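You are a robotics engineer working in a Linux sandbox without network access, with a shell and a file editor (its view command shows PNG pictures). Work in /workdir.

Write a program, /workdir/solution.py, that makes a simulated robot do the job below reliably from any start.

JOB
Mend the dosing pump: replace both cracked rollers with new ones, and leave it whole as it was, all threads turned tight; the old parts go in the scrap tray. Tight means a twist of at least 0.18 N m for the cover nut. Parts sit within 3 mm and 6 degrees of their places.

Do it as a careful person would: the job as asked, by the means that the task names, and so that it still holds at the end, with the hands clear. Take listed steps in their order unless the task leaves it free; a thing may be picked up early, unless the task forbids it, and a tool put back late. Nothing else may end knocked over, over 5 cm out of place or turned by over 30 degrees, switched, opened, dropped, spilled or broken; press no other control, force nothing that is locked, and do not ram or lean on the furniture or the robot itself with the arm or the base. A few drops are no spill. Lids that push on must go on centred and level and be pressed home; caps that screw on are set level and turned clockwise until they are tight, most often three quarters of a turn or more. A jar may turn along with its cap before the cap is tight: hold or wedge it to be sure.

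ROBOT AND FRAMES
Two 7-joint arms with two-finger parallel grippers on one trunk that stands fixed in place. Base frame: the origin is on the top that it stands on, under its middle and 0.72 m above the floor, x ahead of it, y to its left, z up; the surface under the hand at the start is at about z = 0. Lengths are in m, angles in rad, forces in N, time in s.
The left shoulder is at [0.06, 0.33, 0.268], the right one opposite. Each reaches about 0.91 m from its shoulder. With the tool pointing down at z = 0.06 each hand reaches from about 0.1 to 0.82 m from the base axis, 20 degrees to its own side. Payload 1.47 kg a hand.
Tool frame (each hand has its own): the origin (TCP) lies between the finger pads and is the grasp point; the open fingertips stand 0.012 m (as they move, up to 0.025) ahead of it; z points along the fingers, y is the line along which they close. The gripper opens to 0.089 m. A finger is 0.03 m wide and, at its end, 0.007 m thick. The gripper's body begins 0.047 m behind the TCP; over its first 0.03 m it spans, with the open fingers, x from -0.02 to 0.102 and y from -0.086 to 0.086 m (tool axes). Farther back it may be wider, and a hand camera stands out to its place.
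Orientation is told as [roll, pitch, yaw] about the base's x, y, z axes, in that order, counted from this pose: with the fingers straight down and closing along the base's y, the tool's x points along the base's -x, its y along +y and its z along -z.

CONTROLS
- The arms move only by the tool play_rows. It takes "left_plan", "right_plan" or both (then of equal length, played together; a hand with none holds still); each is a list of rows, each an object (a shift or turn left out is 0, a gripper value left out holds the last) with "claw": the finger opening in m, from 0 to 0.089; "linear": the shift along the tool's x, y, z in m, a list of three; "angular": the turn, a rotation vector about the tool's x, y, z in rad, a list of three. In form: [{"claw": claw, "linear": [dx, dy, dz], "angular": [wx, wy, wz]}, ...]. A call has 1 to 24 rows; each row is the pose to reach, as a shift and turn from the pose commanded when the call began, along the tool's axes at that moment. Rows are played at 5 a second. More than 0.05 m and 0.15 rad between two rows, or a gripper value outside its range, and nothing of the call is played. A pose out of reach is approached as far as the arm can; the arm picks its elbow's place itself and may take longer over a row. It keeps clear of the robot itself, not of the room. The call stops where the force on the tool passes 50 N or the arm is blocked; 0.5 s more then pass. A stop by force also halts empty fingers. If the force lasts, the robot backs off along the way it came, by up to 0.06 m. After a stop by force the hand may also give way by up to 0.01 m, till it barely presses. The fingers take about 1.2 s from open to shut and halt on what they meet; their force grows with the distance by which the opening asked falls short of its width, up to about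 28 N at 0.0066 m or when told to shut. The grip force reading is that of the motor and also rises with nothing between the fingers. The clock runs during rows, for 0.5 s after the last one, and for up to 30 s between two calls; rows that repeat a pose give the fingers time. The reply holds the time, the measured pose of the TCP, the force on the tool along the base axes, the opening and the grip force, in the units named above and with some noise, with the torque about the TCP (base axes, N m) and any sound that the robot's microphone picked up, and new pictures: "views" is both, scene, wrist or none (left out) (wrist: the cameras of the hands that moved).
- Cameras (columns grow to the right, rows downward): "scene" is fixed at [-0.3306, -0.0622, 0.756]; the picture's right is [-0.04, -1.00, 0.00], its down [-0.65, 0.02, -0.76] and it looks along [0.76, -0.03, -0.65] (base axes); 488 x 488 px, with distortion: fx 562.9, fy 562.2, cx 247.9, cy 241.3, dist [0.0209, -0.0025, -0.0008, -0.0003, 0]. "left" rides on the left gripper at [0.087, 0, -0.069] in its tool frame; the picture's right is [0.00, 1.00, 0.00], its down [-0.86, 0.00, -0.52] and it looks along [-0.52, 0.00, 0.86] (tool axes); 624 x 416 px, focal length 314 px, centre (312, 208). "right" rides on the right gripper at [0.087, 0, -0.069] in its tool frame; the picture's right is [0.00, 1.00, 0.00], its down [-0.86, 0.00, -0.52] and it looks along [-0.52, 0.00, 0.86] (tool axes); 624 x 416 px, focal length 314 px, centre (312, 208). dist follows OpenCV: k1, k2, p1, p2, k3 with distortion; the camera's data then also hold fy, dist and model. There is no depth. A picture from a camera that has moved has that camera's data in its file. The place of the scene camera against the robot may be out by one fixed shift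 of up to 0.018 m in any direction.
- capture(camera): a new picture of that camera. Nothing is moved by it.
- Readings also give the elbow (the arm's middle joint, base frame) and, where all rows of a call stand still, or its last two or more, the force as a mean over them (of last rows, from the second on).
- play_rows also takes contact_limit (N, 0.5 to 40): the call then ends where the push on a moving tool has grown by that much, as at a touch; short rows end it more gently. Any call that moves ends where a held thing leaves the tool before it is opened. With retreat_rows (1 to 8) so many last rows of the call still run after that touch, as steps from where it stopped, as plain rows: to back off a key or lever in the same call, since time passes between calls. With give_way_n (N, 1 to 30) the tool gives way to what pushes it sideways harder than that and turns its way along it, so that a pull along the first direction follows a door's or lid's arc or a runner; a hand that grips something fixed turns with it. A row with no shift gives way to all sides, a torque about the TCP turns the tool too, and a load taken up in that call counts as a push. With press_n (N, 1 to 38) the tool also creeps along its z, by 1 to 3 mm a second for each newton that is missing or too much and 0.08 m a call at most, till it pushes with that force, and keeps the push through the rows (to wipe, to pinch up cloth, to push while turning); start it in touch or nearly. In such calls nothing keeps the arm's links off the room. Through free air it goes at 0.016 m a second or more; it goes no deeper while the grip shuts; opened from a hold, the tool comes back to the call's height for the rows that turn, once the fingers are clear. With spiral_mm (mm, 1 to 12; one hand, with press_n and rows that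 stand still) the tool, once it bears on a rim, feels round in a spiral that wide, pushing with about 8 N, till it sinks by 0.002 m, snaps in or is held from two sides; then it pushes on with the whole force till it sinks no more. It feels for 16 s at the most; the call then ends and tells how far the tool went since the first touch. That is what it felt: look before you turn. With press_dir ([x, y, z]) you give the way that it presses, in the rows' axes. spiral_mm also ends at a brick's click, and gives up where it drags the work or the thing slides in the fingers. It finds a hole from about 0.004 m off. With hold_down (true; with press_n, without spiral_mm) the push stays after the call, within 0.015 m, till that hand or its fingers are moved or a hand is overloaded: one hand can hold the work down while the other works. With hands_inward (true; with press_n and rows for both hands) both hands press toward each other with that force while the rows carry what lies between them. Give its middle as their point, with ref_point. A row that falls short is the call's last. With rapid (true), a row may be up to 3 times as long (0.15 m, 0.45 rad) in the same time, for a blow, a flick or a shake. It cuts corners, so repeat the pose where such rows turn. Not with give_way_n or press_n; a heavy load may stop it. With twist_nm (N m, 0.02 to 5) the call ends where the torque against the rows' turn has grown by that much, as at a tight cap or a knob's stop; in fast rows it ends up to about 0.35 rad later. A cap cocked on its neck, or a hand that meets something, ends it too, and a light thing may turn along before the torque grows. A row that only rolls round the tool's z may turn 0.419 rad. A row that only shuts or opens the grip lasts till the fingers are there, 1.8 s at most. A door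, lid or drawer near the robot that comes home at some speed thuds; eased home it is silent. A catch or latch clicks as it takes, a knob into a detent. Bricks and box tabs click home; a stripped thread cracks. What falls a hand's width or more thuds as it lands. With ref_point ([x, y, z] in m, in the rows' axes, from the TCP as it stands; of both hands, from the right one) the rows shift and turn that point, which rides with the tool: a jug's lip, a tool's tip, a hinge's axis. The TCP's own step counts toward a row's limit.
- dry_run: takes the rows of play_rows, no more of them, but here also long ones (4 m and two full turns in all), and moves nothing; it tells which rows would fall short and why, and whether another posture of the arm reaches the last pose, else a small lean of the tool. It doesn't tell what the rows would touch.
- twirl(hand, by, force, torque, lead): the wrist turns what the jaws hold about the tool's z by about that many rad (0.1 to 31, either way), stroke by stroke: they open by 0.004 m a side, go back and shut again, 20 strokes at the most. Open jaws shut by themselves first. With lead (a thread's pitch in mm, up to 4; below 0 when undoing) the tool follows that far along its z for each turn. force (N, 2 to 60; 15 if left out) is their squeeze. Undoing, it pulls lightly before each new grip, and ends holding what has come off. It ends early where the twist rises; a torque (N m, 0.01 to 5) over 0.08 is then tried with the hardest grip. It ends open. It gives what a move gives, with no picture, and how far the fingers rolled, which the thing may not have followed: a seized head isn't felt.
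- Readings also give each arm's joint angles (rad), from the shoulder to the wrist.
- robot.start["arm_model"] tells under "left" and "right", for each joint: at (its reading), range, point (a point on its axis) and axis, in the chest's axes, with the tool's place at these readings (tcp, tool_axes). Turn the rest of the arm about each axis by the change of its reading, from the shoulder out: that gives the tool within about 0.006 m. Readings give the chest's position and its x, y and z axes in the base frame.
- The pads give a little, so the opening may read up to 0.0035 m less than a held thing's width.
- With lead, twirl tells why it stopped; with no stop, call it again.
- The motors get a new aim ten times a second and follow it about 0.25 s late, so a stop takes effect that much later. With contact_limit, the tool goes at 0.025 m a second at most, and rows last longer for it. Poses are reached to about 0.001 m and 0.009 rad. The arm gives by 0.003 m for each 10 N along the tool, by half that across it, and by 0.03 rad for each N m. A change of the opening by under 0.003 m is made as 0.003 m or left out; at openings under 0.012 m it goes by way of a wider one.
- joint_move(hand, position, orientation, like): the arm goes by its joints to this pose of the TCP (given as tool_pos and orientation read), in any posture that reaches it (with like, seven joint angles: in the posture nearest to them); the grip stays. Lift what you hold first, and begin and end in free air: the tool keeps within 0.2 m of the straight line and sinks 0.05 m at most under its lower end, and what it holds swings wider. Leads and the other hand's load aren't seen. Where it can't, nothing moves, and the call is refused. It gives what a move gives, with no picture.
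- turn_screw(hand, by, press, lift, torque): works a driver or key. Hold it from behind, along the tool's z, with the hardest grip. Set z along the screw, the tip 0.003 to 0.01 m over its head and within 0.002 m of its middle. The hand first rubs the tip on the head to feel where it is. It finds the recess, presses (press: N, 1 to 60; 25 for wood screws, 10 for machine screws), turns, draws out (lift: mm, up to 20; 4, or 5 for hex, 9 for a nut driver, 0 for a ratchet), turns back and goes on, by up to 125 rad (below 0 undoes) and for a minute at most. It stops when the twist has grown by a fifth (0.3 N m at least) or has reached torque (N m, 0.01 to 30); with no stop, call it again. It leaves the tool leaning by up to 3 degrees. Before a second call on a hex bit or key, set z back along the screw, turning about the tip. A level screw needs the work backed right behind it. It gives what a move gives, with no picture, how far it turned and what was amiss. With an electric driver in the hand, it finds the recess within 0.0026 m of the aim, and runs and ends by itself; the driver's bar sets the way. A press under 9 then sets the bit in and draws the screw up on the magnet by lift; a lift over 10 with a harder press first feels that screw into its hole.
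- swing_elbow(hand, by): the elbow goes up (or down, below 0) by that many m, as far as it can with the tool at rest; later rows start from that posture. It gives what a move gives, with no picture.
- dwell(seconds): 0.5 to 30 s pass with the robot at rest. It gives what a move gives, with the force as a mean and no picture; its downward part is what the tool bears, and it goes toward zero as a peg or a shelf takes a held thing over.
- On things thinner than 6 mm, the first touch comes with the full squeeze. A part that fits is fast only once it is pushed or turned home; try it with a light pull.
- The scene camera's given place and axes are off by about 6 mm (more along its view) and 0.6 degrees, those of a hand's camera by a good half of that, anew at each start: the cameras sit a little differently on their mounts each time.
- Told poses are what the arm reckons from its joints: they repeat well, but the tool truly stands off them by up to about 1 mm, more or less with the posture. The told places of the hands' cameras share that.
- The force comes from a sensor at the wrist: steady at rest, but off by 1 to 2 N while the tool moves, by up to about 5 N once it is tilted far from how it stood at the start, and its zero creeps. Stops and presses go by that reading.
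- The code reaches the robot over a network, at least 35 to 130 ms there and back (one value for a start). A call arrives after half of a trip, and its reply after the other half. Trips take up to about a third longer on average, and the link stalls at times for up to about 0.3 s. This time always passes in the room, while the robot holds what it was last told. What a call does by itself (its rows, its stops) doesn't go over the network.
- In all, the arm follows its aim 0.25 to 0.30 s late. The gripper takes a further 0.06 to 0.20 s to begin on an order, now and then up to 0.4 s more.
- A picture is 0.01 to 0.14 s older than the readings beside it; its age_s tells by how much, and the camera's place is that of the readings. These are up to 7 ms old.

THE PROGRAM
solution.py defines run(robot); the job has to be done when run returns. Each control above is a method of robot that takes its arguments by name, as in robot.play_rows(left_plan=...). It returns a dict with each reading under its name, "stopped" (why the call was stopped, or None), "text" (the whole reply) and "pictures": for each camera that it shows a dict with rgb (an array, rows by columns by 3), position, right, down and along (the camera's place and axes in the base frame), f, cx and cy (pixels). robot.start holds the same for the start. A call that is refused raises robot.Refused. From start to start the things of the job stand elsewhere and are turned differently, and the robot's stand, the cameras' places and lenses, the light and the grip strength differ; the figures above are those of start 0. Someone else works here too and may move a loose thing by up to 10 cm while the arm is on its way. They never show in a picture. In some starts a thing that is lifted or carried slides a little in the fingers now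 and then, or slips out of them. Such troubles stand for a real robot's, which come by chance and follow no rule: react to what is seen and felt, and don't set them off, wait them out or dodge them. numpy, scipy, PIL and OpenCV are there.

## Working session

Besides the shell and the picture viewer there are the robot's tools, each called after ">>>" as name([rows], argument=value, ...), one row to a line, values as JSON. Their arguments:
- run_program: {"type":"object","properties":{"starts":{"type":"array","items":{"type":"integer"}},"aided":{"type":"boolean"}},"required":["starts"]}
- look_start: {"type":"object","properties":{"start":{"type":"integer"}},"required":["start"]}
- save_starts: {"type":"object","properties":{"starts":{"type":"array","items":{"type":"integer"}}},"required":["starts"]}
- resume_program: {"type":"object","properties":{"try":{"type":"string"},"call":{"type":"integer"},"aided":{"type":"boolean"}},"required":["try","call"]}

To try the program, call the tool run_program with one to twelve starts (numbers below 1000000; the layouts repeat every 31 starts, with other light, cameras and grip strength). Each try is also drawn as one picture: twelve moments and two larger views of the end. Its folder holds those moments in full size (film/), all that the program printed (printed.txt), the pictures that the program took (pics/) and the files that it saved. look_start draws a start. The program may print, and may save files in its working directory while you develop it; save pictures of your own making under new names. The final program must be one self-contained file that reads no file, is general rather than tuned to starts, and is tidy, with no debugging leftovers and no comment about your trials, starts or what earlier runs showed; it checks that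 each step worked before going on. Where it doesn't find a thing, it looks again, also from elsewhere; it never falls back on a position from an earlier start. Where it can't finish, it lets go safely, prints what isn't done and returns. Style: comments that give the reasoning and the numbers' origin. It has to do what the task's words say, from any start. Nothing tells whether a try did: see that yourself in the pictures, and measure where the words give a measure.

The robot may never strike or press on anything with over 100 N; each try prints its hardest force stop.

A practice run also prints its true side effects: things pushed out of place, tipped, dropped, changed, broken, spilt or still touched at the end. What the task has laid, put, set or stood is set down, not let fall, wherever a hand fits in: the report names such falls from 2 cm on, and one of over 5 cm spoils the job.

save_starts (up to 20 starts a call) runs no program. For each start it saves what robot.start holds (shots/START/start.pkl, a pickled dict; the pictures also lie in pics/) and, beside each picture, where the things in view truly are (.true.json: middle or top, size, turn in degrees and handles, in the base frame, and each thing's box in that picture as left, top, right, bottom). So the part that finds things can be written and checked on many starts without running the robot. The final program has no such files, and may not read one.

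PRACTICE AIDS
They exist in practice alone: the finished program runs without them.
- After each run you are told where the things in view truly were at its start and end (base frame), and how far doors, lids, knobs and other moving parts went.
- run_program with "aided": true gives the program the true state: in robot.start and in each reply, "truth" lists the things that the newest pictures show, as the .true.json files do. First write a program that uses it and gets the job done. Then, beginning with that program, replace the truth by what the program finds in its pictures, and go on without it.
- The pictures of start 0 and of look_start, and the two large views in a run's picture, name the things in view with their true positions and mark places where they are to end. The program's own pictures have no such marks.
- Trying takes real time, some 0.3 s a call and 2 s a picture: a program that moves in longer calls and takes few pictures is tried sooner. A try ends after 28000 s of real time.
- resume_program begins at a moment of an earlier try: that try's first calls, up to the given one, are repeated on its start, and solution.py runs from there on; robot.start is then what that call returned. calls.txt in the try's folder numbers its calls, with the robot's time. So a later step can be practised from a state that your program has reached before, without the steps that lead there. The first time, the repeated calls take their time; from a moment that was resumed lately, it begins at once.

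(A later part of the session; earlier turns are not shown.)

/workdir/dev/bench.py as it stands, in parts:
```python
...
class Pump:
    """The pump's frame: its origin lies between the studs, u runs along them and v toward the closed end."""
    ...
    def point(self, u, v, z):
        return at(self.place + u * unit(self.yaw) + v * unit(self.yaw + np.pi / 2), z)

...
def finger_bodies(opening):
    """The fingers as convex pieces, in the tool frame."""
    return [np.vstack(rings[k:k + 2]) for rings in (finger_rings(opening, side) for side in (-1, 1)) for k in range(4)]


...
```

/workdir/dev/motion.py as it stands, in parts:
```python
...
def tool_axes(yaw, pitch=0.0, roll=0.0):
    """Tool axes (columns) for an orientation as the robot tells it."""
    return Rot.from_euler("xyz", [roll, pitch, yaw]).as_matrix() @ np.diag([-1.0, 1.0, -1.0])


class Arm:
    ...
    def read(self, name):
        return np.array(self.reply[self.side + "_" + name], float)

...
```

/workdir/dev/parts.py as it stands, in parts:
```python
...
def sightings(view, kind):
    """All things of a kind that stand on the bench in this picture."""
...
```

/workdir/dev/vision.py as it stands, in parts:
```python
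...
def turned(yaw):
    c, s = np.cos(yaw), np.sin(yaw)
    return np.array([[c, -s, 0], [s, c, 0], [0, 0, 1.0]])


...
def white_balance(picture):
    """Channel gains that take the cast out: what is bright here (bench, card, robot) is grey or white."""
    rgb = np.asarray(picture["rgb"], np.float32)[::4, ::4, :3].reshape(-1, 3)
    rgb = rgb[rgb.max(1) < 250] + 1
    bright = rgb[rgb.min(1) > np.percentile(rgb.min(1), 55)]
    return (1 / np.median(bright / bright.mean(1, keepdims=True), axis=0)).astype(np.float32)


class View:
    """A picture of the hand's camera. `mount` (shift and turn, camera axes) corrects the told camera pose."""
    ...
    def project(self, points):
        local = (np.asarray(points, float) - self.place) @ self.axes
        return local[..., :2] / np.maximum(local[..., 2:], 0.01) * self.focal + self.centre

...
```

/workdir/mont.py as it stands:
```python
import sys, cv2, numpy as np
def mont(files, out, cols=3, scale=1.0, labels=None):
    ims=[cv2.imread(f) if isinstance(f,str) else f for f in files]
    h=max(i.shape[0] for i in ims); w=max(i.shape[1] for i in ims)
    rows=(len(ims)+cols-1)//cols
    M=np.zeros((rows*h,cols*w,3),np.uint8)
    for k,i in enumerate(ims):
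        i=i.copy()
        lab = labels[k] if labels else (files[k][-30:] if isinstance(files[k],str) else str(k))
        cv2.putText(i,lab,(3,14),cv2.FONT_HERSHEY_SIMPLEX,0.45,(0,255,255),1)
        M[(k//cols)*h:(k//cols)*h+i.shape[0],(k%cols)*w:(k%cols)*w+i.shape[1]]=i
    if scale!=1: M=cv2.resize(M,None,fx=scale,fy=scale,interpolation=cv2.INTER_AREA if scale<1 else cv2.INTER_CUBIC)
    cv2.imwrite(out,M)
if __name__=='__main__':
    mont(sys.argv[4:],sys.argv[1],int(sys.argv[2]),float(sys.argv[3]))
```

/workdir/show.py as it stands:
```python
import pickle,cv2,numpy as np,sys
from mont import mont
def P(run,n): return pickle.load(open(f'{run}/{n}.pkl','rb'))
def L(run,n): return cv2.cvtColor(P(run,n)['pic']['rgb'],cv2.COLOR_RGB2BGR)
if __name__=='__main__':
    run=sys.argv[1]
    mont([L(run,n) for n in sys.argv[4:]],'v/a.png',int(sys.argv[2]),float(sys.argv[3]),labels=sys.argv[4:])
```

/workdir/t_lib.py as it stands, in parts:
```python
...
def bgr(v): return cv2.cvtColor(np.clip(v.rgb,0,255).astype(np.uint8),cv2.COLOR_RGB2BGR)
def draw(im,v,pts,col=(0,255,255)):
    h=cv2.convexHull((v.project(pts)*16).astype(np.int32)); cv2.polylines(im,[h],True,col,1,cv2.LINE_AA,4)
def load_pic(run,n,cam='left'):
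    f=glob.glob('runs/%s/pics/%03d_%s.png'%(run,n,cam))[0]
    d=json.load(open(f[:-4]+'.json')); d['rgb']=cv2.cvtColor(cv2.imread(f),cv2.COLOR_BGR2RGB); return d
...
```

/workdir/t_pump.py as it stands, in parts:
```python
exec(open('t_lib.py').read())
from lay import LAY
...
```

```bash
cd /workdir && for s in 73 76 91; do echo == $s; cut -c1-260 runs/017_start$s/log.txt | tail -n +2; done; echo == 62; cut -c1-200 runs/017_start62/log.txt | grep -v "dry" | tail -22;  grep dry runs/017_start62/log.txt | cut -c1-200 | sed -n '1,6p;30,34p'
```

```text
== 73
[3 4s]   approach -> ([250.0, -44.0, 380.0], 0, 0.45, 'q', [0.7, 0.0, 0.2, 1.6, 0.4, 1.8, -2.2])
[4 4s]   pic {"p": [0.2499, -0.0438, 0.38], "o": [0.002, 0.45, 0.0], "w": 0.0405}
[4 4s]   find_pump -> ([261.6, -249.3], -1.575, 'err', [([-0.4, 0.7], (-0.004))], 'mount', [0.0, 0.0, 0.0, 0.0, 0.0, 0.0], 'gains', [0.963, 0.991, 1.048], 'left')
[4 4s] park
[6 10s]    joint_move [-0.932, 0.0, 0.148, 1.456, -0.002, 1.684, 0.0]
[6 10s]   park -> ('right', [385.0, -655.2, 430.9], [-0.932, 0.0, 0.148, 1.456, -0.002, 1.684, 0.0])
[6 10s] measure_pump
[7 10s]   dry 8 : row 6, 7, 8 (row 6: the arm would meet the other arm; short by 0.033 m and 0.0 rad; no clear posture reaches the last pose from here; it does with the tool turned
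[9 14s]   approach -> ([262.0, -249.0, 190.0], -45, 0.0, 'q', [1.0, 0.5, 0.3, 1.4, -0.2, 1.2, -2.6])
[10 14s]   pic {"p": [0.2617, -0.2496, 0.1901], "o": [0.0, -0.002, -0.789], "w": 0.0452}
[11 14s]   dry 10 : row 3, 4, 5, 6, 7, 8, 9, 10 (row 3: the arm would meet the other arm; short by 0.0 m and 0.052 rad; another posture of the arm reaches the last pose)
[12 14s]   dry 11 : row 3, 4, 5, 6, 7, 8, 9, 10, 11 (row 3: the arm would meet the other arm; short by 0.0 m and 0.087 rad; another posture of the arm reaches the last pose)
[13 14s]   dry 9 : row 4, 5, 6, 7, 8, 9 (row 4: the arm would meet the other arm; short by 0.0 m and 0.541 rad; another posture of the arm reaches the last pose)
[14 14s]   dry 7 : row 3, 4, 5, 6, 7 (row 3: the arm would meet the other arm; short by 0.0 m and 0.087 rad; another posture of the arm reaches the last pose)
[15 14s]   dry 7 : row 3, 4, 5, 6, 7 (row 3: the arm would meet the other arm; short by 0.0 m and 0.087 rad; another posture of the arm reaches the last pose)
[15 14s]  FAIL measure_pump the pump's place could not be measured
Not finished: the pump's place could not be measured
[15 14s] leave
== 76
[3 4s]   approach -> ([250.0, -44.0, 380.0], 0, 0.45, 'q', [0.9, 0.0, 0.0, 1.6, 0.4, 1.8, -2.2])
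[4 4s]   pic {"p": [0.2495, -0.0434, 0.3804], "o": [-0.003, 0.448, -0.003], "w": 0.0397}
[4 4s]   find_pump -> ([213.0, -196.2], -1.57, 'err', [([1.0, 3.8], (0.001))], 'mount', [0.0, 0.0, 0.0, 0.0, 0.0, 0.0], 'gains', [0.978, 0.988, 1.035], 'left')
[4 4s] park
[6 10s]    joint_move [-1.192, 0.007, 0.407, 1.447, -0.002, 1.691, 0.007]
[6 10s]   park -> ('right', [385.6, -656.0, 430.5], [-1.192, 0.007, 0.407, 1.447, -0.002, 1.691, 0.007])
[6 10s] measure_pump
[8 14s]   approach -> ([213.0, -196.0, 190.0], 0, 0.0, 'q', [1.1, 0.3, 0.2, 1.8, -0.1, 1.1, -1.8])
[9 14s]   pic {"p": [0.2132, -0.1964, 0.19], "o": [0.0, 0.002, 0.0], "w": 0.0448}
[10 14s]   dry 9 : row 3, 4, 5, 6, 7, 8, 9 (row 3: the arm would meet the other arm; short by 0.0 m and 0.14 rad; another posture of the arm reaches the last pose)
[11 14s]   dry 10 : row 3, 4, 5, 6, 7, 8, 9, 10 (row 3: the arm would meet the other arm; short by 0.0 m and 0.175 rad; another posture of the arm reaches the last pose)
[12 14s]   dry 7 : row 3, 4, 5, 6, 7 (row 3: the arm would meet the other arm; short by 0.0 m and 0.192 rad; another posture of the arm reaches the last pose)
[13 14s]   dry 6 : row 3, 4, 5, 6 (row 3: the arm would meet the other arm; short by 0.0 m and 0.14 rad; another posture of the arm reaches the last pose)
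[14 14s]   dry 6 : row 3, 4, 5, 6 (row 3: the arm would meet the other arm; short by 0.0 m and 0.14 rad; another posture of the arm reaches the last pose)
[14 14s]  FAIL measure_pump the pump's place could not be measured
Not finished: the pump's place could not be measured
[14 14s] leave
== 91
[3 3s]   approach -> ([250.0, -32.0, 380.0], 0, 0.45, 'q', [0.7, -0.0, 0.2, 1.6, 0.3, 1.8, -2.2])
[4 3s]   pic {"p": [0.2495, -0.0328, 0.3797], "o": [0.002, 0.448, -0.001], "w": 0.0403}
[4 3s]   find_pump -> ([159.0, -150.7], -1.567, 'err', [([-3.0, -0.7], (0.004))], 'mount', [0.0, 0.0, 0.0, 0.0, 0.0, 0.0], 'gains', [0.992, 1.018, 0.99], 'left')
[4 3s] park
[6 10s]    joint_move [-1.009, -0.002, 0.222, 1.459, -0.002, 1.684, 0.002]
[6 10s]   park -> ('right', [384.0, -656.2, 430.0], [-1.009, -0.002, 0.222, 1.459, -0.002, 1.684, 0.002])
[6 10s] measure_pump
[8 14s]   approach -> ([159.0, -151.0, 190.0], 0, 0.0, 'q', [0.9, 0.1, 0.5, 2.0, -0.1, 1.0, -1.7])
[9 14s]   pic {"p": [0.159, -0.1503, 0.1892], "o": [0.002, 0.0, 0.005], "w": 0.0451}
[10 14s]   dry 9 : row 4, 5, 6, 7, 8, 9 (row 4: the arm would meet the other arm; short by 0.0 m and 0.175 rad; another posture of the arm reaches the last pose)
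[11 14s]   dry 10 : row 4, 5, 6, 7, 8, 9, 10 (row 4: the arm would meet the other arm; short by 0.0 m and 0.244 rad; another posture of the arm reaches the last pose)
[12 14s]   dry 7 : row 4, 5, 6, 7 (row 4: the arm would meet the other arm; short by 0.0 m and 0.297 rad; another posture of the arm reaches the last pose)
[13 14s]   dry 6 : row 4, 5, 6 (row 4: the arm would meet the other arm; short by 0.0 m and 0.175 rad; no clear posture reaches the last pose from here; it does with the tool turned
[14 14s]   dry 6 : row 4, 5, 6 (row 4: the arm would meet the other arm; short by 0.0 m and 0.175 rad; no clear posture reaches the last pose from here; it does with the tool turned
[14 14s]  FAIL measure_pump the pump's place could not be measured
Not finished: the pump's place could not be measured
[14 14s] leave
== 62
[73 48s]  FAIL leave the left arm cannot get to [ 0.505 -0.133  0.361]
CRASH Traceback (most recent call last):
  File "solution.py", line 1415, in run
    try: _run(_Guard(robot,GUARD_N,GUARD_S))
         ~~~~^^^^^^^^^^^^^^^^^^^^^^^^^^^^^^^
  File "solution.py", line 1332, in run
    mechanic.leave()
    ~~~~~~~~~~~~~~^^
  File "solution.py", line 1377, in g
    try: r=f(self,*a,**kw)
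           ~^^^^^^^^^^^^^^
  File "solution.py", line 1322, in leave
    self.go([(at(self.arm.pos, max(self.arm.pos[2], 0.3)), None, 0.0)])
    ~~~~~~~^^^^^^^^^^^^^^^^^^^^^^^^^^^^^^^^^^^^^^^^^^^^^^^^^^^^^^^^^^^^
  File "solution.py", line 823, in go
    stopped = self.arm.follow(stops, opening, **options)
  File "solution.py", line 194, in follow
    stopped = self.play(poses[k:k + 24], claw, **options)
  File "solution.py", line 188, in play
    raise Failure("the %s arm cannot get to %s" % (self.side, np.round(poses[-1][0], 3)))
<run_path>.Failure: the left arm cannot get to [ 0.505 -0.133  0.361]

[17 26s]   dry 11 : row 10, 11 (row 10: the arm is stretched; short by 0.004 m and 0.559 rad; no clear posture reaches the last pose from here; it does with the tool turned by [-0.47
[22 34s]   dry 6 : row 3, 4, 5, 6 (row 3: joint 4 at its end (1 is at the shoulder); short by 0.072 m and 0.14 rad; another posture of the arm reaches the last pose)
[23 34s]   dry 6 : row 3, 4, 5, 6 (row 3: joint 4 at its end (1 is at the shoulder); short by 0.075 m and 0.0 rad; another posture of the arm reaches the last pose)
[24 34s]   dry 6 : row 3, 4, 5, 6 (row 3: joint 4 at its end (1 is at the shoulder); short by 0.064 m and 0.262 rad; another posture of the arm reaches the last pose)
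[25 34s]   dry 6 : row 3, 4, 5, 6 (row 3: joint 4 at its end (1 is at the shoulder); short by 0.076 m and 0.157 rad; another posture of the arm reaches the last pose)
[26 34s]   dry 8 : row 3, 4, 5, 6, 7, 8 (row 3: joint 4 at its end (1 is at the shoulder); short by 0.047 m and 0.506 rad; another posture of the arm reaches the last pose)
[53 39s]   dry 10 : row 3, 4, 5, 6, 7, 8, 9, 10 (row 3: joint 4 at its end (1 is at the shoulder); short by 0.047 m and 0.471 rad; another posture of the arm reaches the last pose)
[54 39s]   dry 8 : row 3, 4, 5, 6, 7, 8 (row 3: joint 4 at its end (1 is at the shoulder); short by 0.093 m and 0.244 rad; another posture of the arm reaches the last pose)
[55 39s]   dry 11 : row 3, 4, 5, 6, 7, 8, 9, 10, 11 (row 3: joint 4 at its end (1 is at the shoulder); short by 0.038 m and 0.524 rad; another posture of the arm reaches the last pos
[56 39s]   dry 8 : row 3, 4, 5, 6, 7, 8 (row 3: joint 4 at its end (1 is at the shoulder); short by 0.085 m and 0.297 rad; another posture of the arm reaches the last pose)
[57 39s]   dry 12 : row 3, 4, 5, 6, 7, 8, 9, 10, 11, 12 (row 3: joint 4 at its end (1 is at the shoulder); short by 0.032 m and 0.541 rad; another posture of the arm reaches the last
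```

```bash
cd /workdir && grep -h "park" runs/016*/log.txt runs/017*/log.txt | grep -e "->" | cut -c1-200; cat dev/e4.py; cat runs/015_start21/printed.txt | cut -c1-330 | head -30; python3 - <<'EOF'
import pickle
s=pickle.load(open('shots/2/start.pkl','rb'))
print(s['arm_model']['right'])
EOF
```

```text
[9 14s]   park_other_arm -> ([385.3, -655.4, 430.2], [-1.082, -0.002, 0.297, 1.459, 0.0, 1.682, 0.002])
[6 10s]   park_other_arm -> ([385.0, -654.9, 430.0], [1.834, 0.003, -2.618, 1.461, -0.002, 1.682, 0.0])
[6 11s]   park -> ('right', [384.4, -655.6, 430.2], [1.876, 0.002, -2.663, 1.459, 0.0, 1.684, 0.0])
[9 15s]   park -> ('right', [385.3, -654.5, 431.3], [-1.007, 0.002, 0.223, 1.45, -0.003, 1.691, 0.0])
[6 12s]   park -> ('right', [386.6, -653.7, 430.2], [-1.087, 0.002, 0.305, 1.456, 0.002, 1.688, -0.003])
[5 8s]   park -> ('left', [273.2, 180.2, 430.3], [0.661, -0.653, -0.026, 2.021, -0.019, 1.77, -2.168])
[5 5s]   park -> ('left', [385.3, 5.5, 430.1], [0.604, -0.002, 0.178, 1.461, 0.003, 1.682, -2.192])
[5 7s]   park -> ('right', [305.5, -202.7, 429.5], [0.518, -0.609, -0.026, 2.0, -0.01, 1.744, -2.197])
[6 10s]   park -> ('right', [385.0, -655.2, 430.9], [-0.932, 0.0, 0.148, 1.456, -0.002, 1.684, 0.0])
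[6 10s]   park -> ('right', [385.6, -656.0, 430.5], [-1.192, 0.007, 0.407, 1.447, -0.002, 1.691, 0.007])
[6 11s]   park -> ('right', [385.3, -655.6, 430.2], [1.929, -0.002, -2.712, 1.456, -0.002, 1.686, 0.0])
[5 6s]   park -> ('left', [272.6, 180.9, 429.3], [0.693, -0.654, -0.047, 2.025, -0.026, 1.772, -2.166])
[6 10s]   park -> ('right', [384.0, -656.2, 430.0], [-1.009, -0.002, 0.222, 1.459, -0.002, 1.684, 0.002])
import re
GUARD_N,GUARD_S=900,600
def lean_axes(yaw,pitch,roll): return Rot.from_euler('xyz',[roll,pitch,yaw]).as_matrix()@np.diag([-1.,1,-1])
def run(robot):
    L=Arm(robot,'left'); R=Arm(robot,'right')
    L.move([0.27,-0.05,0.25],np.pi/2,claw=0.03)
    def dry(stops,final=None):
        poses=L.path(stops,0.15,0.8)
        if final: poses+=final
        t=robot.dry_run(left_plan=L.rows_to(poses))['text']
        return t,len(poses)
    for az,r,z in [(-45,0.5,0.42)]:
        a=np.radians(az); p=at(R.shoulder+r*unit(a),z)
        like=[a+3.0,-0.3,-3.0,1.5,0,1.6,0.0]
        try:
            R.reply=robot.joint_move(hand='right',position=p.tolist(),orientation=[0,0,wrap(a+np.pi)],like=like)
        except robot.Refused as e: print('refused',e); continue
        print('park',az,R.read('joint angles'),R.read('elbow'),R.reply['t'])
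        p=at([0.162,-0.212],0.137); b=L.bearing(p)+np.pi
        print(' nut',[int('short' not in dry([(p+[0.05,0.05,0.05],b+w,0),(p,b+w,0)])[0]) for w in (-2.9,-2.4,-1.8,-1.2,-0.6,0,1.2,1.8,2.4,2.9)])
        p=np.array([0.076,-0.254,0.037])
        for pitch,roll in [(0,0),(-0.2,0),(-0.35,0),(0,0.25),(0,-0.25),(0.5,0),(0.9,0)]:
            out=[]
            for yaw in np.radians(np.arange(0,360,30)):
                A=lean_axes(yaw,pitch,roll)
                if A[1,2]>0.05: out.append('.'); continue
                t,n=dry([(at([0.2,-0.12],0.22),yaw,0)],[(p-A[:,2]*0.1+[0,0.07,0],A),(p+[0,0.05,0.01],A),(p,A)])
                m=re.search(r'\(row (\d+): ([^;]*); short by ([\d.]+)',t)
                out.append('OK' if 'short' not in t else '%d:%s%d'%(n-int(m[1]),m[2][0],float(m[3])*1000))
            print(' ',pitch,roll,*out)
    robot.capture(camera='scene')
park -45 [ 2.061 -0.145 -2.806  1.318 -0.045  1.686  0.035] [ 0.118  -0.403   0.5511] 7.0
 nut [1, 1, 1, 0, 1, 1, 1, 1, 1, 1]
  0 0 1:t10 0:t47 2:t70 2:t53 1:t37 0:t52 1:t11 0:t47 0:t46 0:t46 0:t40 0:t52
  -0.2 0 1:t26 . . . . . 1:t6 0:t38 0:t28 0:t28 0:t23 0:t50
  -0.35 0 1:t29 . . . . . 1:t7 0:t32 0:t19 0:t14 0:t19 0:t47
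  0 0.25 . . . 1:t85 0:t27 0:t39 0:t40 0:t30 0:t37 2:t11 . .
  0 -0.25 0:t40 0:t30 1:t37 2:t86 . . . . . 0:t38 0:t22 0:t39
  0.5 0 1:t7 0:t28 0:t45 0:t46 0:t33 0:t44 1:t28 . . . . .
  0.9 0 0:t51 0:t27 0:t29 0:t20 2:t48 2:t83 2:t12 . . . . .
wall 32 s
{'at': [1.30202, -0.75119, -0.70633, 2.11604, -0.46042, 1.63502, -2.4295], 'range': [[-3.05433, 3.05433], [-2.02458, 2.05949], [-3.05433, 3.05433], [-0.05236, 3.15905], [-3.05433, 3.05433], [-1.65806, 3.10669], [-3.05433, 3.05433]], 'point': [[0.06, -0.33, 0.0], [0.06, -0.33, 0.0], [0.0069, -0.5228, 0.2142], [0.0475, -0.5037, 0.2414], [0.3252, -0.3093, 0.3329], [0.3252, -0.3093, 0.3329], [0.3828, -0.2596, 0.236]], 'axis': [[0.0, 0.0, 1.0], [-0.9641, 0.2656, 0.0], [-0.1812, -0.658, 0.7309], [-0.6075, 0.6593, 0.4429], [0.7552, 0.6523, 0.0648], [-0.6536, 0.7568, -0.0005], [0.0008, 0.0, -1.0]], 'slides': [False, False, False, False, False, False, False], 'tcp': [0.383, -0.2596, 0.0862], 'tool_axes': [[-1.0, -0.0002, -0.0008], [-0.0002, 1.0, 0.0], [0.0008, 0.0, -1.0]]}
```

```bash
cd /workdir && for s in 71 67; do echo == $s; grep -v "roll ->\|pic {\|lower ->\|stroke_ends\|check_seat\|slid\|dry" runs/017_start$s/log.txt | cut -c1-175 | awk '/tighten nut/{exit} 1' | grep "approach\|lay_aside\|pick_up\|scrap\|survey\|swing\|free"; done | cut -c1-150 | head -120
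```

```text
== 71
[3 3s]   approach -> ([250.0, -57.0, 380.0], 0, 0.45, 'q', [0.7, 0.1, 0.2, 1.6, 0.3, 1.8, -2.2])
[10 18s]   approach -> ([333.0, -270.0, 380.0], 0, 0.45, 'q', [0.9, -0.3, -0.6, 1.9, -0.0, 2.0, -2.8])
[15 30s]   approach -> ([360.0, -272.0, 190.0], 45, 0.0, 'q', [-0.8, -0.8, 0.9, 2.6, 0.6, 1.2, 2.0])
[17 32s]    swing_elbow [-0.12, -0.557, 0.293, 2.644, 0.178, 1.042, 2.396]
[17 32s]    swing_elbow {'hand': 'right', 'by': 0.15} None ['right hand out of reach, approached as far as the arm can: row 1'] p [359.8, -271.6, 189.
[20 38s]   approach -> ([360.0, -272.0, 190.0], -135, 0.0, 'q', [0.5, -0.6, -0.3, 2.6, -0.2, 1.0, -0.4])
[21 38s] survey
[24 46s]   approach -> ([363.0, -303.0, 360.0], 29, 0.45, 'q', [-0.5, -0.3, 0.6, 1.9, -0.0, 1.9, 2.7])
[28 56s]   approach -> ([230.0, -76.0, 360.0], 0, 0.45, 'q', [2.1, -0.8, -0.9, 2.0, -0.2, 1.8, -1.8])
[29 56s]   free_spots -> [([335.0, -490.0], 60), ([360.0, -515.0], 0), ([365.0, -545.0], 30)]
[29 56s]   survey -> [([88.0, -98.0, 33.0], 'err [0.6, -0.2, 0.0] tilt 0 dyaw -0'), ([291.0, -95.0, 27.0], 'err [1.3, -1.4, 0.0] tilt 0 dyaw -2'), ([3
[30 59s]    swing_elbow [1.253, -0.374, -0.421, 2.007, 0.199, 1.765, -2.251]
[30 59s]    swing_elbow {'hand': 'right', 'by': 0.15} None ['right hand out of reach, approached as far as the arm can: row 1'] p [229.5, -76.6, 360.2
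[33 66s]   approach -> ([319.0, -230.0, 137.0], -159, 0.0, 'q', [0.3, -0.6, 0.1, 2.7, 0.1, 1.0, -0.1])
[69 142s] lay_aside nut
[69 142s]   free_spots -> [([465.0, -190.0], 0), ([490.0, -215.0], 0), ([515.0, -240.0], 0)]
[71 147s]   approach -> ([465.0, -190.0, 29.0], -120, -0.0, 'q', [0.5, 0.2, -0.2, 2.4, 0.0, 0.6, -0.7])
[76 155s]   approach -> ([407.0, -318.0, 137.0], -178, 0.0, 'q', [0.2, -0.4, -0.2, 2.5, -0.1, 1.0, 0.1])
[112 235s] lay_aside nut
[112 235s]   free_spots -> [([515.0, -240.0], 0), ([460.0, -400.0], 0), ([545.0, -315.0], 0)]
[114 240s]   approach -> ([515.0, -240.0, 29.0], -120, 0.0, 'q', [0.5, 0.3, -0.3, 2.3, 0.2, 0.6, -1.0])
[120 248s]   approach -> ([363.0, -274.0, 137.0], -135, 0.0, 'q', [0.5, -0.5, -0.3, 2.6, -0.2, 1.0, -0.5])
[123 256s] lay_aside cover
[123 256s]   free_spots -> [([335.0, -490.0], 60), ([360.0, -515.0], 0), ([365.0, -545.0], 30)]
[125 260s]   approach -> ([335.0, -490.0, 87.0], -120, -0.01, 'q', [0.4, -0.5, -0.9, 2.7, -0.6, 0.8, -1.2])
[129 265s]    swing_elbow [0.079, -0.449, -0.609, 2.698, -0.351, 0.852, -1.299]
[129 265s]    swing_elbow {'hand': 'right', 'by': 0.15} None ['right hand out of reach, approached as far as the arm can: row 1'] p [335.8, -489.4, 13
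[131 269s]   approach -> ([370.0, -267.0, 115.0], 135, 0.0, 'q', [-0.0, -0.4, 0.2, 2.7, 0.1, 0.9, 0.9])
[134 274s] lay_aside rotor cap
[134 274s]   free_spots -> [([460.0, -395.0], 0), ([310.0, -150.0], 0), ([440.0, -420.0], 0)]
[137 282s]   approach -> ([310.0, -149.0, 27.0], -60, 0.0, 'q', [0.7, -0.2, -0.1, 2.8, -0.0, 0.5, -1.4])
[143 293s]   approach -> ([370.0, -267.0, 104.0], 135, 0.0, 'q', [-0.0, -0.4, 0.2, 2.7, 0.1, 0.9, 0.9])
[146 299s] lay_aside rotor bar
[146 299s]   free_spots -> [([555.0, -300.0], 45), ([455.0, -410.0], 30), ([230.0, -95.0], 90)]
[148 304s]   approach -> ([555.0, -300.0, 27.0], -135, -0.0, 'q', [0.0, 0.4, 0.1, 2.1, -0.0, 0.6, -0.7])
[153 313s]   approach -> ([356.0, -253.0, 90.0], 135, 0.0, 'q', [0.0, -0.4, 0.2, 2.7, 0.1, 0.8, 0.9])
[156 319s] scrap cracked roller
[158 323s]   approach -> ([88.0, -99.0, 44.0], 150, 0.0, 'q', [0.6, -1.1, 0.8, 2.9, 0.7, 1.3, 1.4])
[165 333s]   approach -> ([385.0, -282.0, 90.0], 135, 0.0, 'q', [0.3, -0.3, -0.2, 2.7, -0.1, 0.8, 1.0])
[168 340s] scrap cracked roller
[170 344s]   approach -> ([125.0, -100.0, 42.0], 150, 0.0, 'q', [0.9, -0.8, 0.4, 2.9, 0.4, 1.1, 1.5])
[175 350s] pick_up new roller
[177 353s]   approach -> ([291.0, -95.0, 40.0], -135, 0.0, 'q', [0.7, -0.2, 0.1, 2.7, 0.0, 0.6, -0.0])
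[186 365s]   approach -> ([356.0, -252.0, 90.0], 135, 0.0, 'q', [0.2, -0.4, 0.1, 2.8, 0.0, 0.8, 1.0])
[193 376s] pick_up new roller
[195 380s]   approach -> ([360.0, -107.0, 40.0], -150, 0.0, 'q', [0.5, -0.1, 0.1, 2.6, 0.0, 0.6, 0.1])
[204 392s]   approach -> ([385.0, -282.0, 89.0], 135, 0.0, 'q', [0.2, -0.3, -0.0, 2.7, -0.0, 0.8, 0.9])
[211 402s] pick_up rotor bar
[213 407s]   approach -> ([555.0, -300.0, 26.0], -135, 0.0, 'q', [0.2, 0.3, -0.1, 2.1, 0.1, 0.7, -0.8])
[220 412s]   approach -> ([553.0, -302.0, 26.0], -135, 0.0, 'q', [0.2, 0.3, -0.1, 2.1, 0.0, 0.7, -0.8])
[229 424s]   approach -> ([372.0, -269.0, 108.0], 135, 0.0, 'q', [0.1, -0.4, 0.1, 2.7, 0.1, 0.8, 0.9])
[237 452s] pick_up rotor cap
[240 459s]   approach -> ([310.0, -149.0, 30.0], -60, 0.0, 'q', [0.8, -0.2, -0.2, 2.8, -0.1, 0.6, -1.4])
[250 473s]   approach -> ([371.0, -268.0, 115.0], 135, 0.0, 'q', [0.1, -0.4, 0.1, 2.7, 0.1, 0.8, 0.9])
[258 488s] pick_up cover
[260 493s]   approach -> ([335.0, -490.0, 86.0], -120, 0.0, 'q', [0.1, -0.5, -0.7, 2.7, -0.4, 0.8, -1.3])
[268 500s]    swing_elbow [-0.051, -0.346, -0.496, 2.737, -0.257, 0.726, -1.386]
[268 500s]    swing_elbow {'hand': 'right', 'by': 0.15} None ['right hand out of reach, approached as far as the arm can: row 1'] p [336.2, -490.0, 10
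[270 504s]   approach -> ([363.0, -275.0, 136.0], -135, 0.0, 'q', [0.1, -0.6, 0.1, 2.6, 0.0, 1.1, -0.6])
[275 510s] pick_up nut
[277 514s]   approach -> ([465.0, -191.0, 30.0], -105, 0.0, 'q', [0.2, 0.1, 0.1, 2.4, -0.0, 0.6, -1.0])
[286 524s]   approach -> ([320.0, -230.0, 143.0], -159, 0.0, 'q', [0.2, -0.6, 0.2, 2.8, 0.2, 1.0, -0.1])
== 67
[3 4s]   approach -> ([250.0, -61.0, 380.0], 0, 0.45, 'q', [0.7, 0.1, 0.2, 1.5, 0.3, 1.8, -2.2])
[9 19s]   approach -> ([334.0, -269.0, 380.0], 0, 0.45, 'q', [1.2, -0.4, -0.8, 1.9, -0.1, 2.0, -2.7])
[11 21s]    swing_elbow [1.077, -0.389, -0.723, 1.859, -0.072, 1.993, -2.71]
[11 21s]    swing_elbow {'hand': 'right', 'by': 0.15} None ['right hand out of reach, approached as far as the arm can: row 1'] p [333.8, -268.5, 380.
[15 32s]   approach -> ([357.0, -274.0, 190.0], 45, 0.0, 'q', [-0.7, -0.8, 0.8, 2.6, 0.6, 1.2, 2.1])
[17 34s]    swing_elbow [-0.208, -0.585, 0.365, 2.649, 0.23, 1.058, 2.339]
[17 34s]    swing_elbow {'hand': 'right', 'by': 0.15} None ['right hand out of reach, approached as far as the arm can: row 1'] p [357.0, -274.5, 190.
[20 40s]   approach -> ([357.0, -274.0, 190.0], -135, 0.0, 'q', [0.4, -0.6, -0.2, 2.7, -0.1, 1.0, -0.5])
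[21 40s] survey
[24 48s]   approach -> ([362.0, -302.0, 360.0], 29, 0.45, 'q', [-0.6, -0.3, 0.7, 1.9, -0.0, 1.9, 2.7])
[28 58s]   approach -> ([230.0, -76.0, 360.0], 0, 0.45, 'q', [2.1, -0.7, -0.9, 2.0, -0.1, 1.8, -1.8])
[29 58s]   free_spots -> [([305.0, -485.0], 60), ([340.0, -510.0], 90), ([310.0, -515.0], 0)]
[29 58s]   survey -> [([113.0, -162.0, 33.0], 'err [-3.5, 1.1, -0.0] tilt 0 dyaw 0'), ([249.0, -207.0, 27.0], 'err [-2.0, -1.3, 0.0] tilt 0 dyaw -43')
[30 62s]    swing_elbow [0.939, -0.328, -0.171, 1.993, 0.264, 1.794, -2.339]
[30 62s]    swing_elbow {'hand': 'right', 'by': 0.15} None ['right hand out of reach, approached as far as the arm can: row 1'] p [230.4, -75.5, 360.4
[33 69s]   approach -> ([318.0, -230.0, 137.0], -159, 0.0, 'q', [0.1, -0.7, 0.3, 2.7, 0.2, 1.1, -0.2])
[69 144s] lay_aside nut
[69 144s]   free_spots -> [([475.0, -205.0], 0), ([380.0, -115.0], 0), ([450.0, -410.0], 0)]
[71 148s]   approach -> ([475.0, -205.0, 29.0], -120, 0.0, 'q', [0.3, 0.2, 0.0, 2.4, -0.0, 0.6, -0.8])
[77 157s]   approach -> ([406.0, -318.0, 137.0], -178, 0.0, 'q', [0.1, -0.4, -0.0, 2.5, -0.0, 1.0, 0.0])
[113 234s] lay_aside nut
[113 234s]   free_spots -> [([380.0, -115.0], 0), ([450.0, -410.0], 0), ([350.0, -110.0], 0)]
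[115 239s]   approach -> ([380.0, -115.0, 29.0], -140, 0.0, 'q', [0.4, 0.1, 0.2, 2.6, -0.0, 0.5, -0.1])
[120 246s]   approach -> ([362.0, -274.0, 137.0], -135, 0.0, 'q', [0.2, -0.5, -0.0, 2.7, -0.0, 1.0, -0.6])
[123 254s] lay_aside cover
[123 254s]   free_spots -> [([305.0, -485.0], 60), ([340.0, -510.0], 90), ([310.0, -515.0], 0)]
[125 258s]   approach -> ([305.0, -485.0, 86.0], -120, -0.0, 'q', [0.0, -0.5, -0.6, 2.8, -0.4, 0.8, -1.3])
[130 267s]   approach -> ([369.0, -267.0, 115.0], 135, 0.0, 'q', [-0.0, -0.5, 0.2, 2.7, 0.1, 0.9, 0.9])
[133 272s] lay_aside rotor cap
[133 272s]   free_spots -> [([450.0, -405.0], 0), ([520.0, -270.0], 0), ([525.0, -325.0], 0)]
[135 276s]   approach -> ([526.0, -326.0, 27.0], 140, 0.0, 'q', [-0.1, 0.3, 0.1, 2.3, -0.1, 0.6, 0.8])
[140 283s]   approach -> ([369.0, -267.0, 104.0], 135, 0.0, 'q', [-0.0, -0.4, 0.2, 2.7, 0.1, 0.9, 0.9])
[143 289s] lay_aside rotor bar
[143 289s]   free_spots -> [([305.0, -75.0], 0), ([445.0, -420.0], 30), ([240.0, -95.0], 45)]
[145 293s]   approach -> ([305.0, -75.0, 26.0], 180, 0.0, 'q', [0.3, -0.0, 0.5, 2.7, 0.0, 0.5, 0.8])
[150 300s]   approach -> ([354.0, -253.0, 90.0], 135, 0.0, 'q', [0.0, -0.4, 0.3, 2.8, 0.2, 0.8, 0.9])
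[153 306s] scrap cracked roller
[155 310s]   approach -> ([110.0, -138.0, 42.0], -150, -0.35, 'q', [0.6, -0.5, 0.4, 2.7, 0.4, 1.3, 0.3])
[162 321s]   approach -> ([383.0, -282.0, 90.0], 135, 0.0, 'q', [-0.0, -0.3, 0.2, 2.7, 0.1, 0.8, 0.9])
[165 327s] scrap cracked roller
[167 332s]   approach -> ([119.0, -180.0, 42.0], -90, -0.35, 'q', [0.9, -0.6, 0.5, 2.8, 0.1, 1.3, -0.4])
[172 338s] pick_up new roller
[174 342s]   approach -> ([249.0, -207.0, 40.0], -30, 0.0, 'q', [0.8, -0.7, -0.2, 3.1, -0.2, 0.8, -1.9])
[184 356s]   approach -> ([355.0, -253.0, 89.0], 135, 0.0, 'q', [-0.1, -0.5, 0.4, 2.8, 0.2, 0.8, 0.9])
[189 362s] pick_up new roller
[191 366s]   approach -> ([285.0, -138.0, 40.0], -135, 0.0, 'q', [0.4, -0.3, 0.3, 2.8, 0.2, 0.6, -0.2])
[200 377s]   approach -> ([383.0, -282.0, 90.0], 135, 0.0, 'q', [-0.1, -0.4, 0.3, 2.7, 0.1, 0.8, 0.8])
[206 383s] pick_up rotor bar
[208 387s]   approach -> ([306.0, -75.0, 30.0], 180, 0.0, 'q', [0.2, -0.1, 0.6, 2.6, 0.1, 0.6, 0.7])
[215 392s]   approach -> ([301.0, -75.0, 29.0], 180, 0.0, 'q', [0.2, -0.1, 0.6, 2.7, 0.1, 0.6, 0.7])
[224 402s]   approach -> ([370.0, -268.0, 107.0], 135, 0.0, 'q', [-0.1, -0.4, 0.3, 2.7, 0.2, 0.8, 0.9])
[231 415s] pick_up rotor cap
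[233 419s]   approach -> ([526.0, -325.0, 27.0], -150, 0.0, 'q', [-0.1, 0.2, 0.1, 2.2, -0.0, 0.7, -0.5])
[242 430s]   approach -> ([369.0, -268.0, 116.0], 135, 0.0, 'q', [-0.1, -0.4, 0.3, 2.7, 0.2, 0.8, 0.9])
[250 441s] pick_up cover
[252 446s]   approach -> ([304.0, -485.0, 86.0], -120, 0.0, 'q', [-0.1, -0.6, -0.5, 2.8, -0.4, 0.9, -1.3])
```

View /workdir/runs/017_start71/film.png

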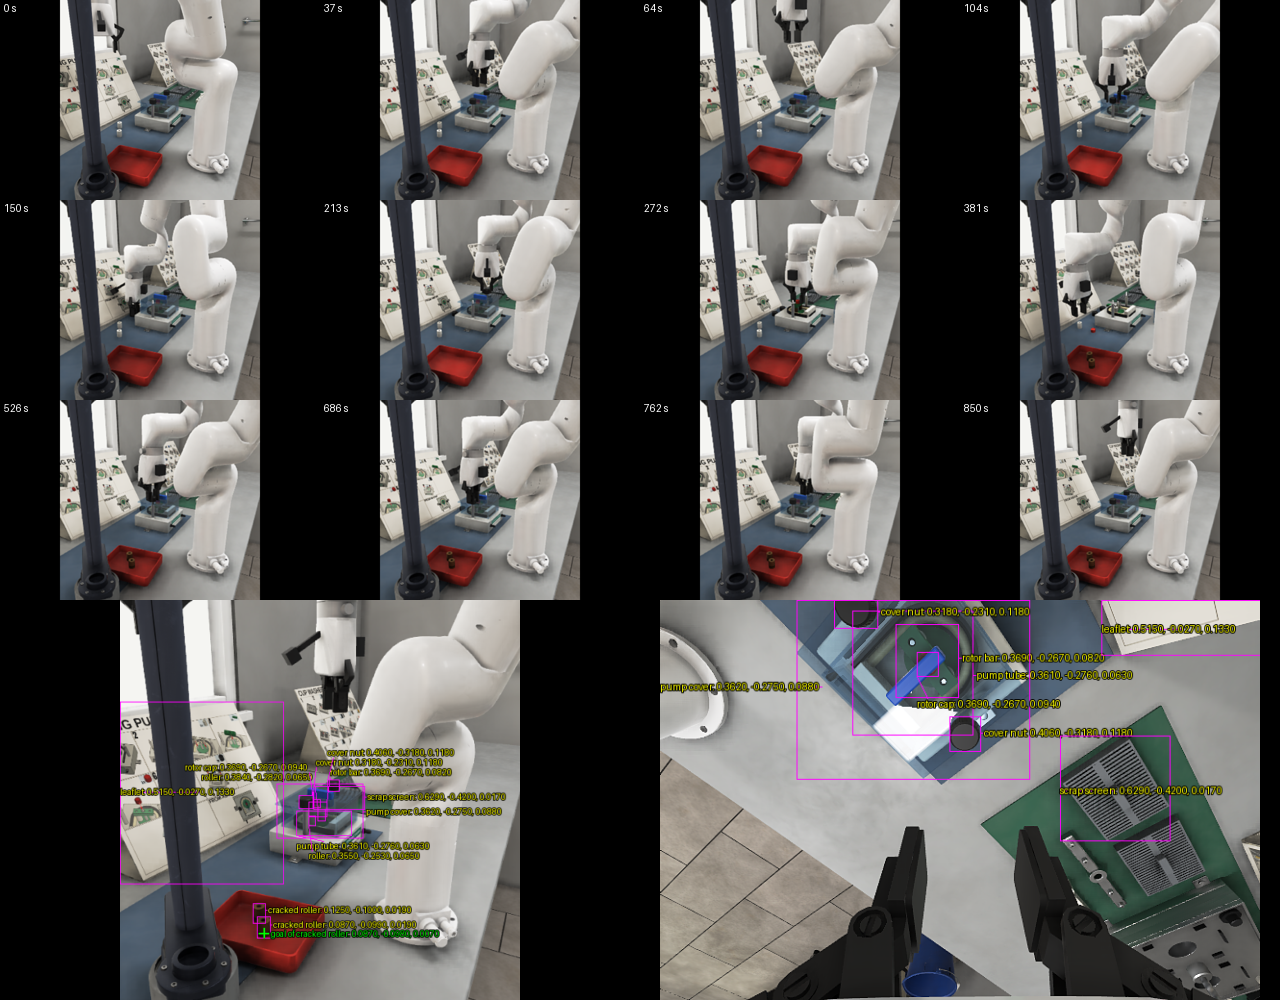

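```bash
cd /workdir && for s in 2 63 67 71 72 83 85; do echo == $s; awk '/pick_up/{n=$4" "$5; f=1} f&&/recognise/{r=$0; sub(/.*err/,"",r); sub(/tilt.*dyaw/,"",r)} f&&/close_on/{c=$0; sub(/.*err/,"",c); sub(/tilt.*dyaw/,"",c); sub(/,[^,]*$/,"",c); printf "%s hover%s two%s", n,r,c; f=0} /slid ->/{s=$0; sub(/.*slid -> /,"",s); print " slid " s}' runs/017_start$s/log.txt | tr -d "',()" | cut -c1-190; done
```

```text
== 2
new roller hover [-0.2 1.2 -0.0]  19 two [0.0 0.8 0.6]  19 slid [-0.9 -0.2 0.0] 0.97 err [-0.4 -0.2 0.6] tilt 1 dyaw 65
new roller hover [0.2 0.4 -0.0]  27 two [0.4 -0.2 0.8]  27 slid [-0.6 -0.0 -0.0] 0.88 err [0.1 0.1 0.7] tilt 0 dyaw 43
rotor bar hover [1.0 0.3 0.0]  -1 two [0.7 0.3 0.6]  -1 slid [0.0 -1.1 0.0] 0.57 err [0.0 0.4 1.0] tilt 0 dyaw -46
rotor cap hover [-0.5 1.1 -0.0]  0 two [-0.1 0.8 0.8]  0 slid [-0.3 -0.2 0.0] 0.78 err [-0.3 0.1 -0.0] tilt 2 dyaw 75
cover  hover [1.3 0.4 3.0]  0 two [0.1 0.5 1.3]  0 slid [-0.1 -0.4 -0.0] 0.6 err [1.0 -0.5 1.6] tilt 0 dyaw 0
nut  hover [-1.1 -0.3 -1.0]  -70 two [-0.6 -0.1 -0.2]  -70 slid [-0.4 -0.3 -0.0] 0.95 err [0.2 -0.0 0.1] tilt 0 dyaw 9
nut  hover [-0.1 0.7 -1.0]  61 two [0.3 1.1 -0.1]  61 slid [-1.0 -0.3 0.0] 0.95 err [0.1 -1.7 0.9] tilt 0 dyaw 10
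== 63
new roller hover [1.9 0.0 -0.0]  -82 two [2.3 0.0 0.6]  -82 slid [-0.4 0.2 0.0] 0.94 err [0.2 -1.2 0.5] tilt 0 dyaw 8
new roller hover [0.4 -0.6 -0.0]  88 two [0.7 0.5 -1.8]  88 slid [-1.1 0.1 0.0] 0.83 err [0.3 0.6 -1.1] tilt 0 dyaw 74
rotor bar hover [0.9 3.7 -0.0]  -0 two [1.0 5.8 -4.6]  -0 slid [-1.4 -5.9 -0.0] 0.13 err [0.1 5.4 -4.9] tilt 0 dyaw -0
rotor cap hover [0.8 -0.4 -0.0]  -0 two [0.6 -0.2 -0.3]  -0 slid [-0.7 0.3 0.0] 0.8 err [1.1 -0.3 -1.0] tilt 1 dyaw 45
cover  hover [0.6 0.5 0.0]  0 two [1.4 0.2 1.3]  0 slid [0.5 -0.8 0.0] 0.65 err [0.5 -0.0 0.5] tilt 0 dyaw -16
nut  hover [0.8 0.2 -1.0]  -44 two [0.2 0.5 -2.1]  -44 slid [-0.4 0.2 0.0] 0.8 err [-0.1 0.7 -1.3] tilt 0 dyaw 1
nut  hover [0.2 0.1 -1.0]  -69 two [-0.2 0.1 -1.7]  -69 slid [0.7 -0.8 -0.0] 0.92 err [-0.8 -0.5 -0.3] tilt 0 dyaw -37
== 67
new roller hover [-0.7 0.5 -0.0]  -43 two [-0.4 0.4 -0.5]  -43 slid [-2.3 0.7 0.0] 1.0 err [0.1 0.1 -1.5] tilt 0 dyaw -28
new roller hover [-0.2 0.6 -0.0]  -53 two [0.3 1.0 0.9]  -53 slid [-1.1 0.3 -0.0] 0.89 err [0.4 0.2 0.3] tilt 1 dyaw 38
rotor bar hover [-4.4 0.2 -0.0]  -1 two [-6.4 -0.2 -4.8]  -1 slid [1.1 -0.0 0.0] 0.52 err [-4.0 4.4 -4.8] tilt 0 dyaw 44
rotor cap hover [-0.8 0.6 -0.0]  0 two [-0.9 0.6 -0.1]  0 slid [-0.2 0.3 -0.0] 0.85 err [-0.8 0.2 -0.4] tilt 0 dyaw 74
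cover  hover [0.4 1.5 3.0]  -0 two [-0.2 0.5 0.9]  -0 slid [-0.3 -0.0 0.0] 0.57 err [0.3 -0.1 0.2] tilt 0 dyaw 15
nut  hover [-0.4 -0.4 -1.0]  -36 two [-0.2 -0.5 -1.0]  -36 slid [0.0 -0.0 -0.0] 0.98 err [-0.3 0.1 -1.0] tilt 0 dyaw 3
nut  hover [-0.3 -0.2 -1.0]  4 two [-0.4 -0.3 -1.2]  4 slid [-0.5 0.3 0.0] 0.95 err [-0.4 0.7 -1.0] tilt 0 dyaw 47
== 71
new roller hover [1.9 0.7 0.0]  -2 two [2.9 1.4 1.8]  -2 slid [0.3 -0.3 -0.0] 1.0 err [2.6 -1.9 2.4] tilt 1 dyaw 88
new roller hover [1.6 0.8 -0.0]  -44 two [2.1 0.8 0.6]  -44 slid [-0.0 -0.2 0.0] 0.91 err [1.6 -1.3 1.1] tilt 0 dyaw 31
rotor bar hover [-0.3 -2.7 -0.0]  -0 two [-2.0 -4.3 -5.0]  -0 slid [-2.9 -0.7 0.0] 0.45 err [-2.0 3.5 -5.6] tilt 1 dyaw -89
rotor cap hover [0.5 0.8 -0.0]  1 two [1.2 0.0 -1.6]  1 slid [-0.3 -0.0 0.0] 0.78 err [0.1 0.4 -2.1] tilt 0 dyaw -15
cover  hover [1.0 1.1 3.0]  -1 two [0.7 0.5 1.6]  -0 slid [0.2 1.5 0.0] 0.62 err [2.5 0.7 1.7] tilt 0 dyaw 16
nut  hover [1.0 0.1 -1.0]  -50 two [0.9 -0.7 -2.1]  -50 slid [0.2 0.0 0.0] 0.95 err [-0.0 0.1 -1.8] tilt 0 dyaw 4
nut  hover [1.8 -0.6 -1.0]  3 two [0.7 -0.5 -2.7]  3 slid [-0.4 0.4 0.0] 0.95 err [1.2 -0.3 -1.3] tilt 0 dyaw -14
== 72
new roller hover [0.1 -0.4 -0.0]  -37 two [0.0 -0.6 0.2]  -37 slid [-0.3 0.5 -0.0] 0.18 err [-0.6 -0.7 -0.4] tilt 0 dyaw -81
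new roller hover [-0.5 -0.7 -0.0]  7 two [-0.3 -1.1 0.7]  7 slid [-0.5 0.1 -0.0] 0.82 err [1.4 -0.8 -0.2] tilt 1 dyaw -41
rotor bar hover [-2.7 -0.6 3.0]  0 two [-1.2 -0.4 0.4]  0 slid [1.8 0.3 0.0] 0.38 err [-0.0 -0.0 2.6] tilt 3 dyaw 0
rotor bar hover [-1.2 -0.8 0.0]  -0 two [-1.0 -0.8 0.3]  -0 slid [-0.5 0.3 -0.0] 0.65 err [-0.8 -0.1 -0.1] tilt 0 dyaw -0
rotor cap hover [-0.6 -0.9 -0.0]  -0 two [-0.8 -0.8 0.0]  -0 slid [-1.2 0.3 -0.0] 0.82 err [0.5 -0.3 -0.9] tilt 1 dyaw 75
cover  hover [-1.2 -1.8 3.0]  -0 two [-0.9 -0.6 0.9]  -1 slid [-0.4 0.0 0.0] 0.55 err [-0.5 -1.9 0.9] tilt 0 dyaw -15
nut  hover [-0.5 -0.3 -1.0]  50 two [0.1 -1.1 0.6]  50 slid [-0.1 0.6 -0.0] 0.98 err [0.3 -1.3 0.9] tilt 0 dyaw 68
nut  hover [-0.4 -0.4 -1.0]  65 two [-0.5 -0.6 -1.0]  65 slid [0.6 0.8 0.0] 0.98 err [-0.2 0.8 -0.9] tilt 0 dyaw -30
== 83
new roller hover [-0.1 0.1 -0.0]  -54 two [0.4 0.0 0.7]  -54 slid [0.9 -0.0 0.0] 0.83 err [-0.5 -1.1 0.4] tilt 2 dyaw 37
== 85
new roller hover [1.4 0.1 -0.0]  -28 two [3.1 1.0 1.4]  -28new roller hover [0.7 -0.8 -0.0]  -28 two [1.7 0.1 2.0]  -28 slid [0.2 0.6 -0.0] 1.0 err [1.3 -1.1 1.6] tilt 0 dyaw 62
new roller hover [0.2 -1.1 -0.0]  32 two [0.2 -1.5 0.4]  32 slid [-0.7 0.8 -0.0] 0.88 err [0.5 -1.2 -0.0] tilt 0 dyaw 32
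rotor bar hover [-2.8 1.6 -0.0]  0 two [-4.7 3.1 -5.1]  -0 slid [1.4 0.1 0.0] 0.7 err [-4.2 4.4 -5.7] tilt 1 dyaw -0
rotor cap hover [0.1 -1.4 -0.0]  0 two [-0.1 -1.7 0.6]  0 slid [-0.9 0.6 -0.0] 0.57 err [0.7 -0.6 0.2] tilt 2 dyaw -75
cover  hover [0.4 0.0 3.0]  0 two [-0.7 -1.3 -0.1]  0 slid [-0.6 0.2 0.0] 0.6 err [-0.2 -0.4 -0.3] tilt 0 dyaw 0
nut  hover [0.3 -1.1 -1.0]  -37 two [0.9 -1.1 -0.0]  -37 slid [-0.4 0.8 0.0] 0.85 err [1.4 -0.1 0.5] tilt 1 dyaw -58
nut  hover [0.2 -1.3 -1.0]  12 two [0.6 -1.1 -0.2]  12 slid [0.1 0.6 0.0] 0.95 err [0.5 0.2 0.5] tilt 0 dyaw 40
```

```bash
cd /workdir && python3 - <<'EOF'
s=open('t_lib.py').read()
s=s[:s.index('def load_pic')]+'''def load_pic(f):
    d=json.load(open(f[:-4]+'.json')); d['rgb']=cv2.cvtColor(cv2.imread(f),cv2.COLOR_BGR2RGB); return d
def run_meta(run):
    L=open('runs/%s/log.txt'%run).read().split('\\n')
    l=[x for x in L if 'measure_pump ->' in x][0]
    t=eval(l.split('->')[1].replace('np.float64',''))
    return Pump(np.array(t[0])/1000,t[1]),np.array(t[5]),np.array(t[7],np.float32),t[8]
def run_views(run):
    """all captures of a run as {log call number: View}; v.tag = step in the log"""
    pump,mount,gains,side=run_meta(run)
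    L=[];tag=''
    for x in open('runs/%s/log.txt'%run):
        if '   pic {' in x: L.append((int(x[1:].split()[0]),json.loads(x.split('pic ')[1]),tag))
        elif x.startswith('[') and x.split('] ')[1][0]!=' ': tag=x.split('] ')[1].strip()
    fs=[f for f in sorted(glob.glob('runs/%s/pics/*.png'%run),key=lambda f:int(f.split('/')[-1].split('_')[0])) if '/000_' not in f]
    assert len(fs)==len(L),(len(fs),len(L))
    out={}
    for f,(n,l,tag) in zip(fs,L):
        ax=tool_axes(l['o'][2],l['o'][1],l['o'][0]); d=load_pic(f); own=side in f
        v=View(d,gains if own else white_balance(d),mount*own,[np.array(l['p'])+b@ax.T for b in finger_bodies(l['w'])]); v.pos,v.tool,v.w,v.tag,v.own,v.yaw=np.array(l['p']),ax,l['w'],tag,own,l['o'][2]; out[n]=v
    return pump,out
def crop(im,v,p,half=70,k=3):
    c=v.project(np.array(p)).round().astype(int); im=cv2.copyMakeBorder(im,half,half,half,half,0); c=np.clip(c,0,[623,415])
    return cv2.resize(im[c[1]:c[1]+2*half,c[0]:c[0]+2*half],None,fx=k,fy=k,interpolation=cv2.INTER_CUBIC)
'''
open('t_lib.py','w').write(s)
EOF
cat > pv.py <<'EOF'
# pv.py run n1,n2,... cols scale : pictures by log call number
from t_lib import *
pump,V=run_views(glob.glob('runs/'+sys.argv[1])[0][5:])
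a=sys.argv[2].split('-')
ns=[n for n in V if int(a[0])<=n<=int(a[1])] if len(a)==2 else [int(x) for x in sys.argv[2].split(',')]
mont([bgr(V[n]) for n in ns],'v/a.png',int(sys.argv[3]),float(sys.argv[4]),labels=['%d %s'%(n,V[n].tag) for n in ns])
EOF
cat > t1.py <<'EOF'
from t_lib import *
ims=[]
for run in ('017_start63','017_start67','017_start2'):
    pump,V=run_views(run)
    vs=[v for v in V.values() if v.tag=='pick_up rotor bar'][:2]+[v for v in V.values() if v.tag=='put_in rotor bar'][:2]
    s=sightings(vs[0],BAR)[0]; print(s.top,s.share)
    for v in vs:
        im=bgr(v)
        if v.tag[1]=='i': draw(im,v,s.top+BAR.shape@turned(s.yaw).T); p=s.top
        else: p=v.pos+v.tool@[0,0,0.0165] if v.w<0.025 else pump.point(0,0.01,0.087)
        ims.append(crop(im,v,p,80,2))
mont(ims,'v/a.png',4,1)
EOF
python3 t1.py
```

```text
[ 0.35513054 -0.20589391  0.01      ] 0.85
[ 0.3014406  -0.07481385  0.013     ] 0.8375
[0.25497151 0.02029652 0.013     ] 1.0
```

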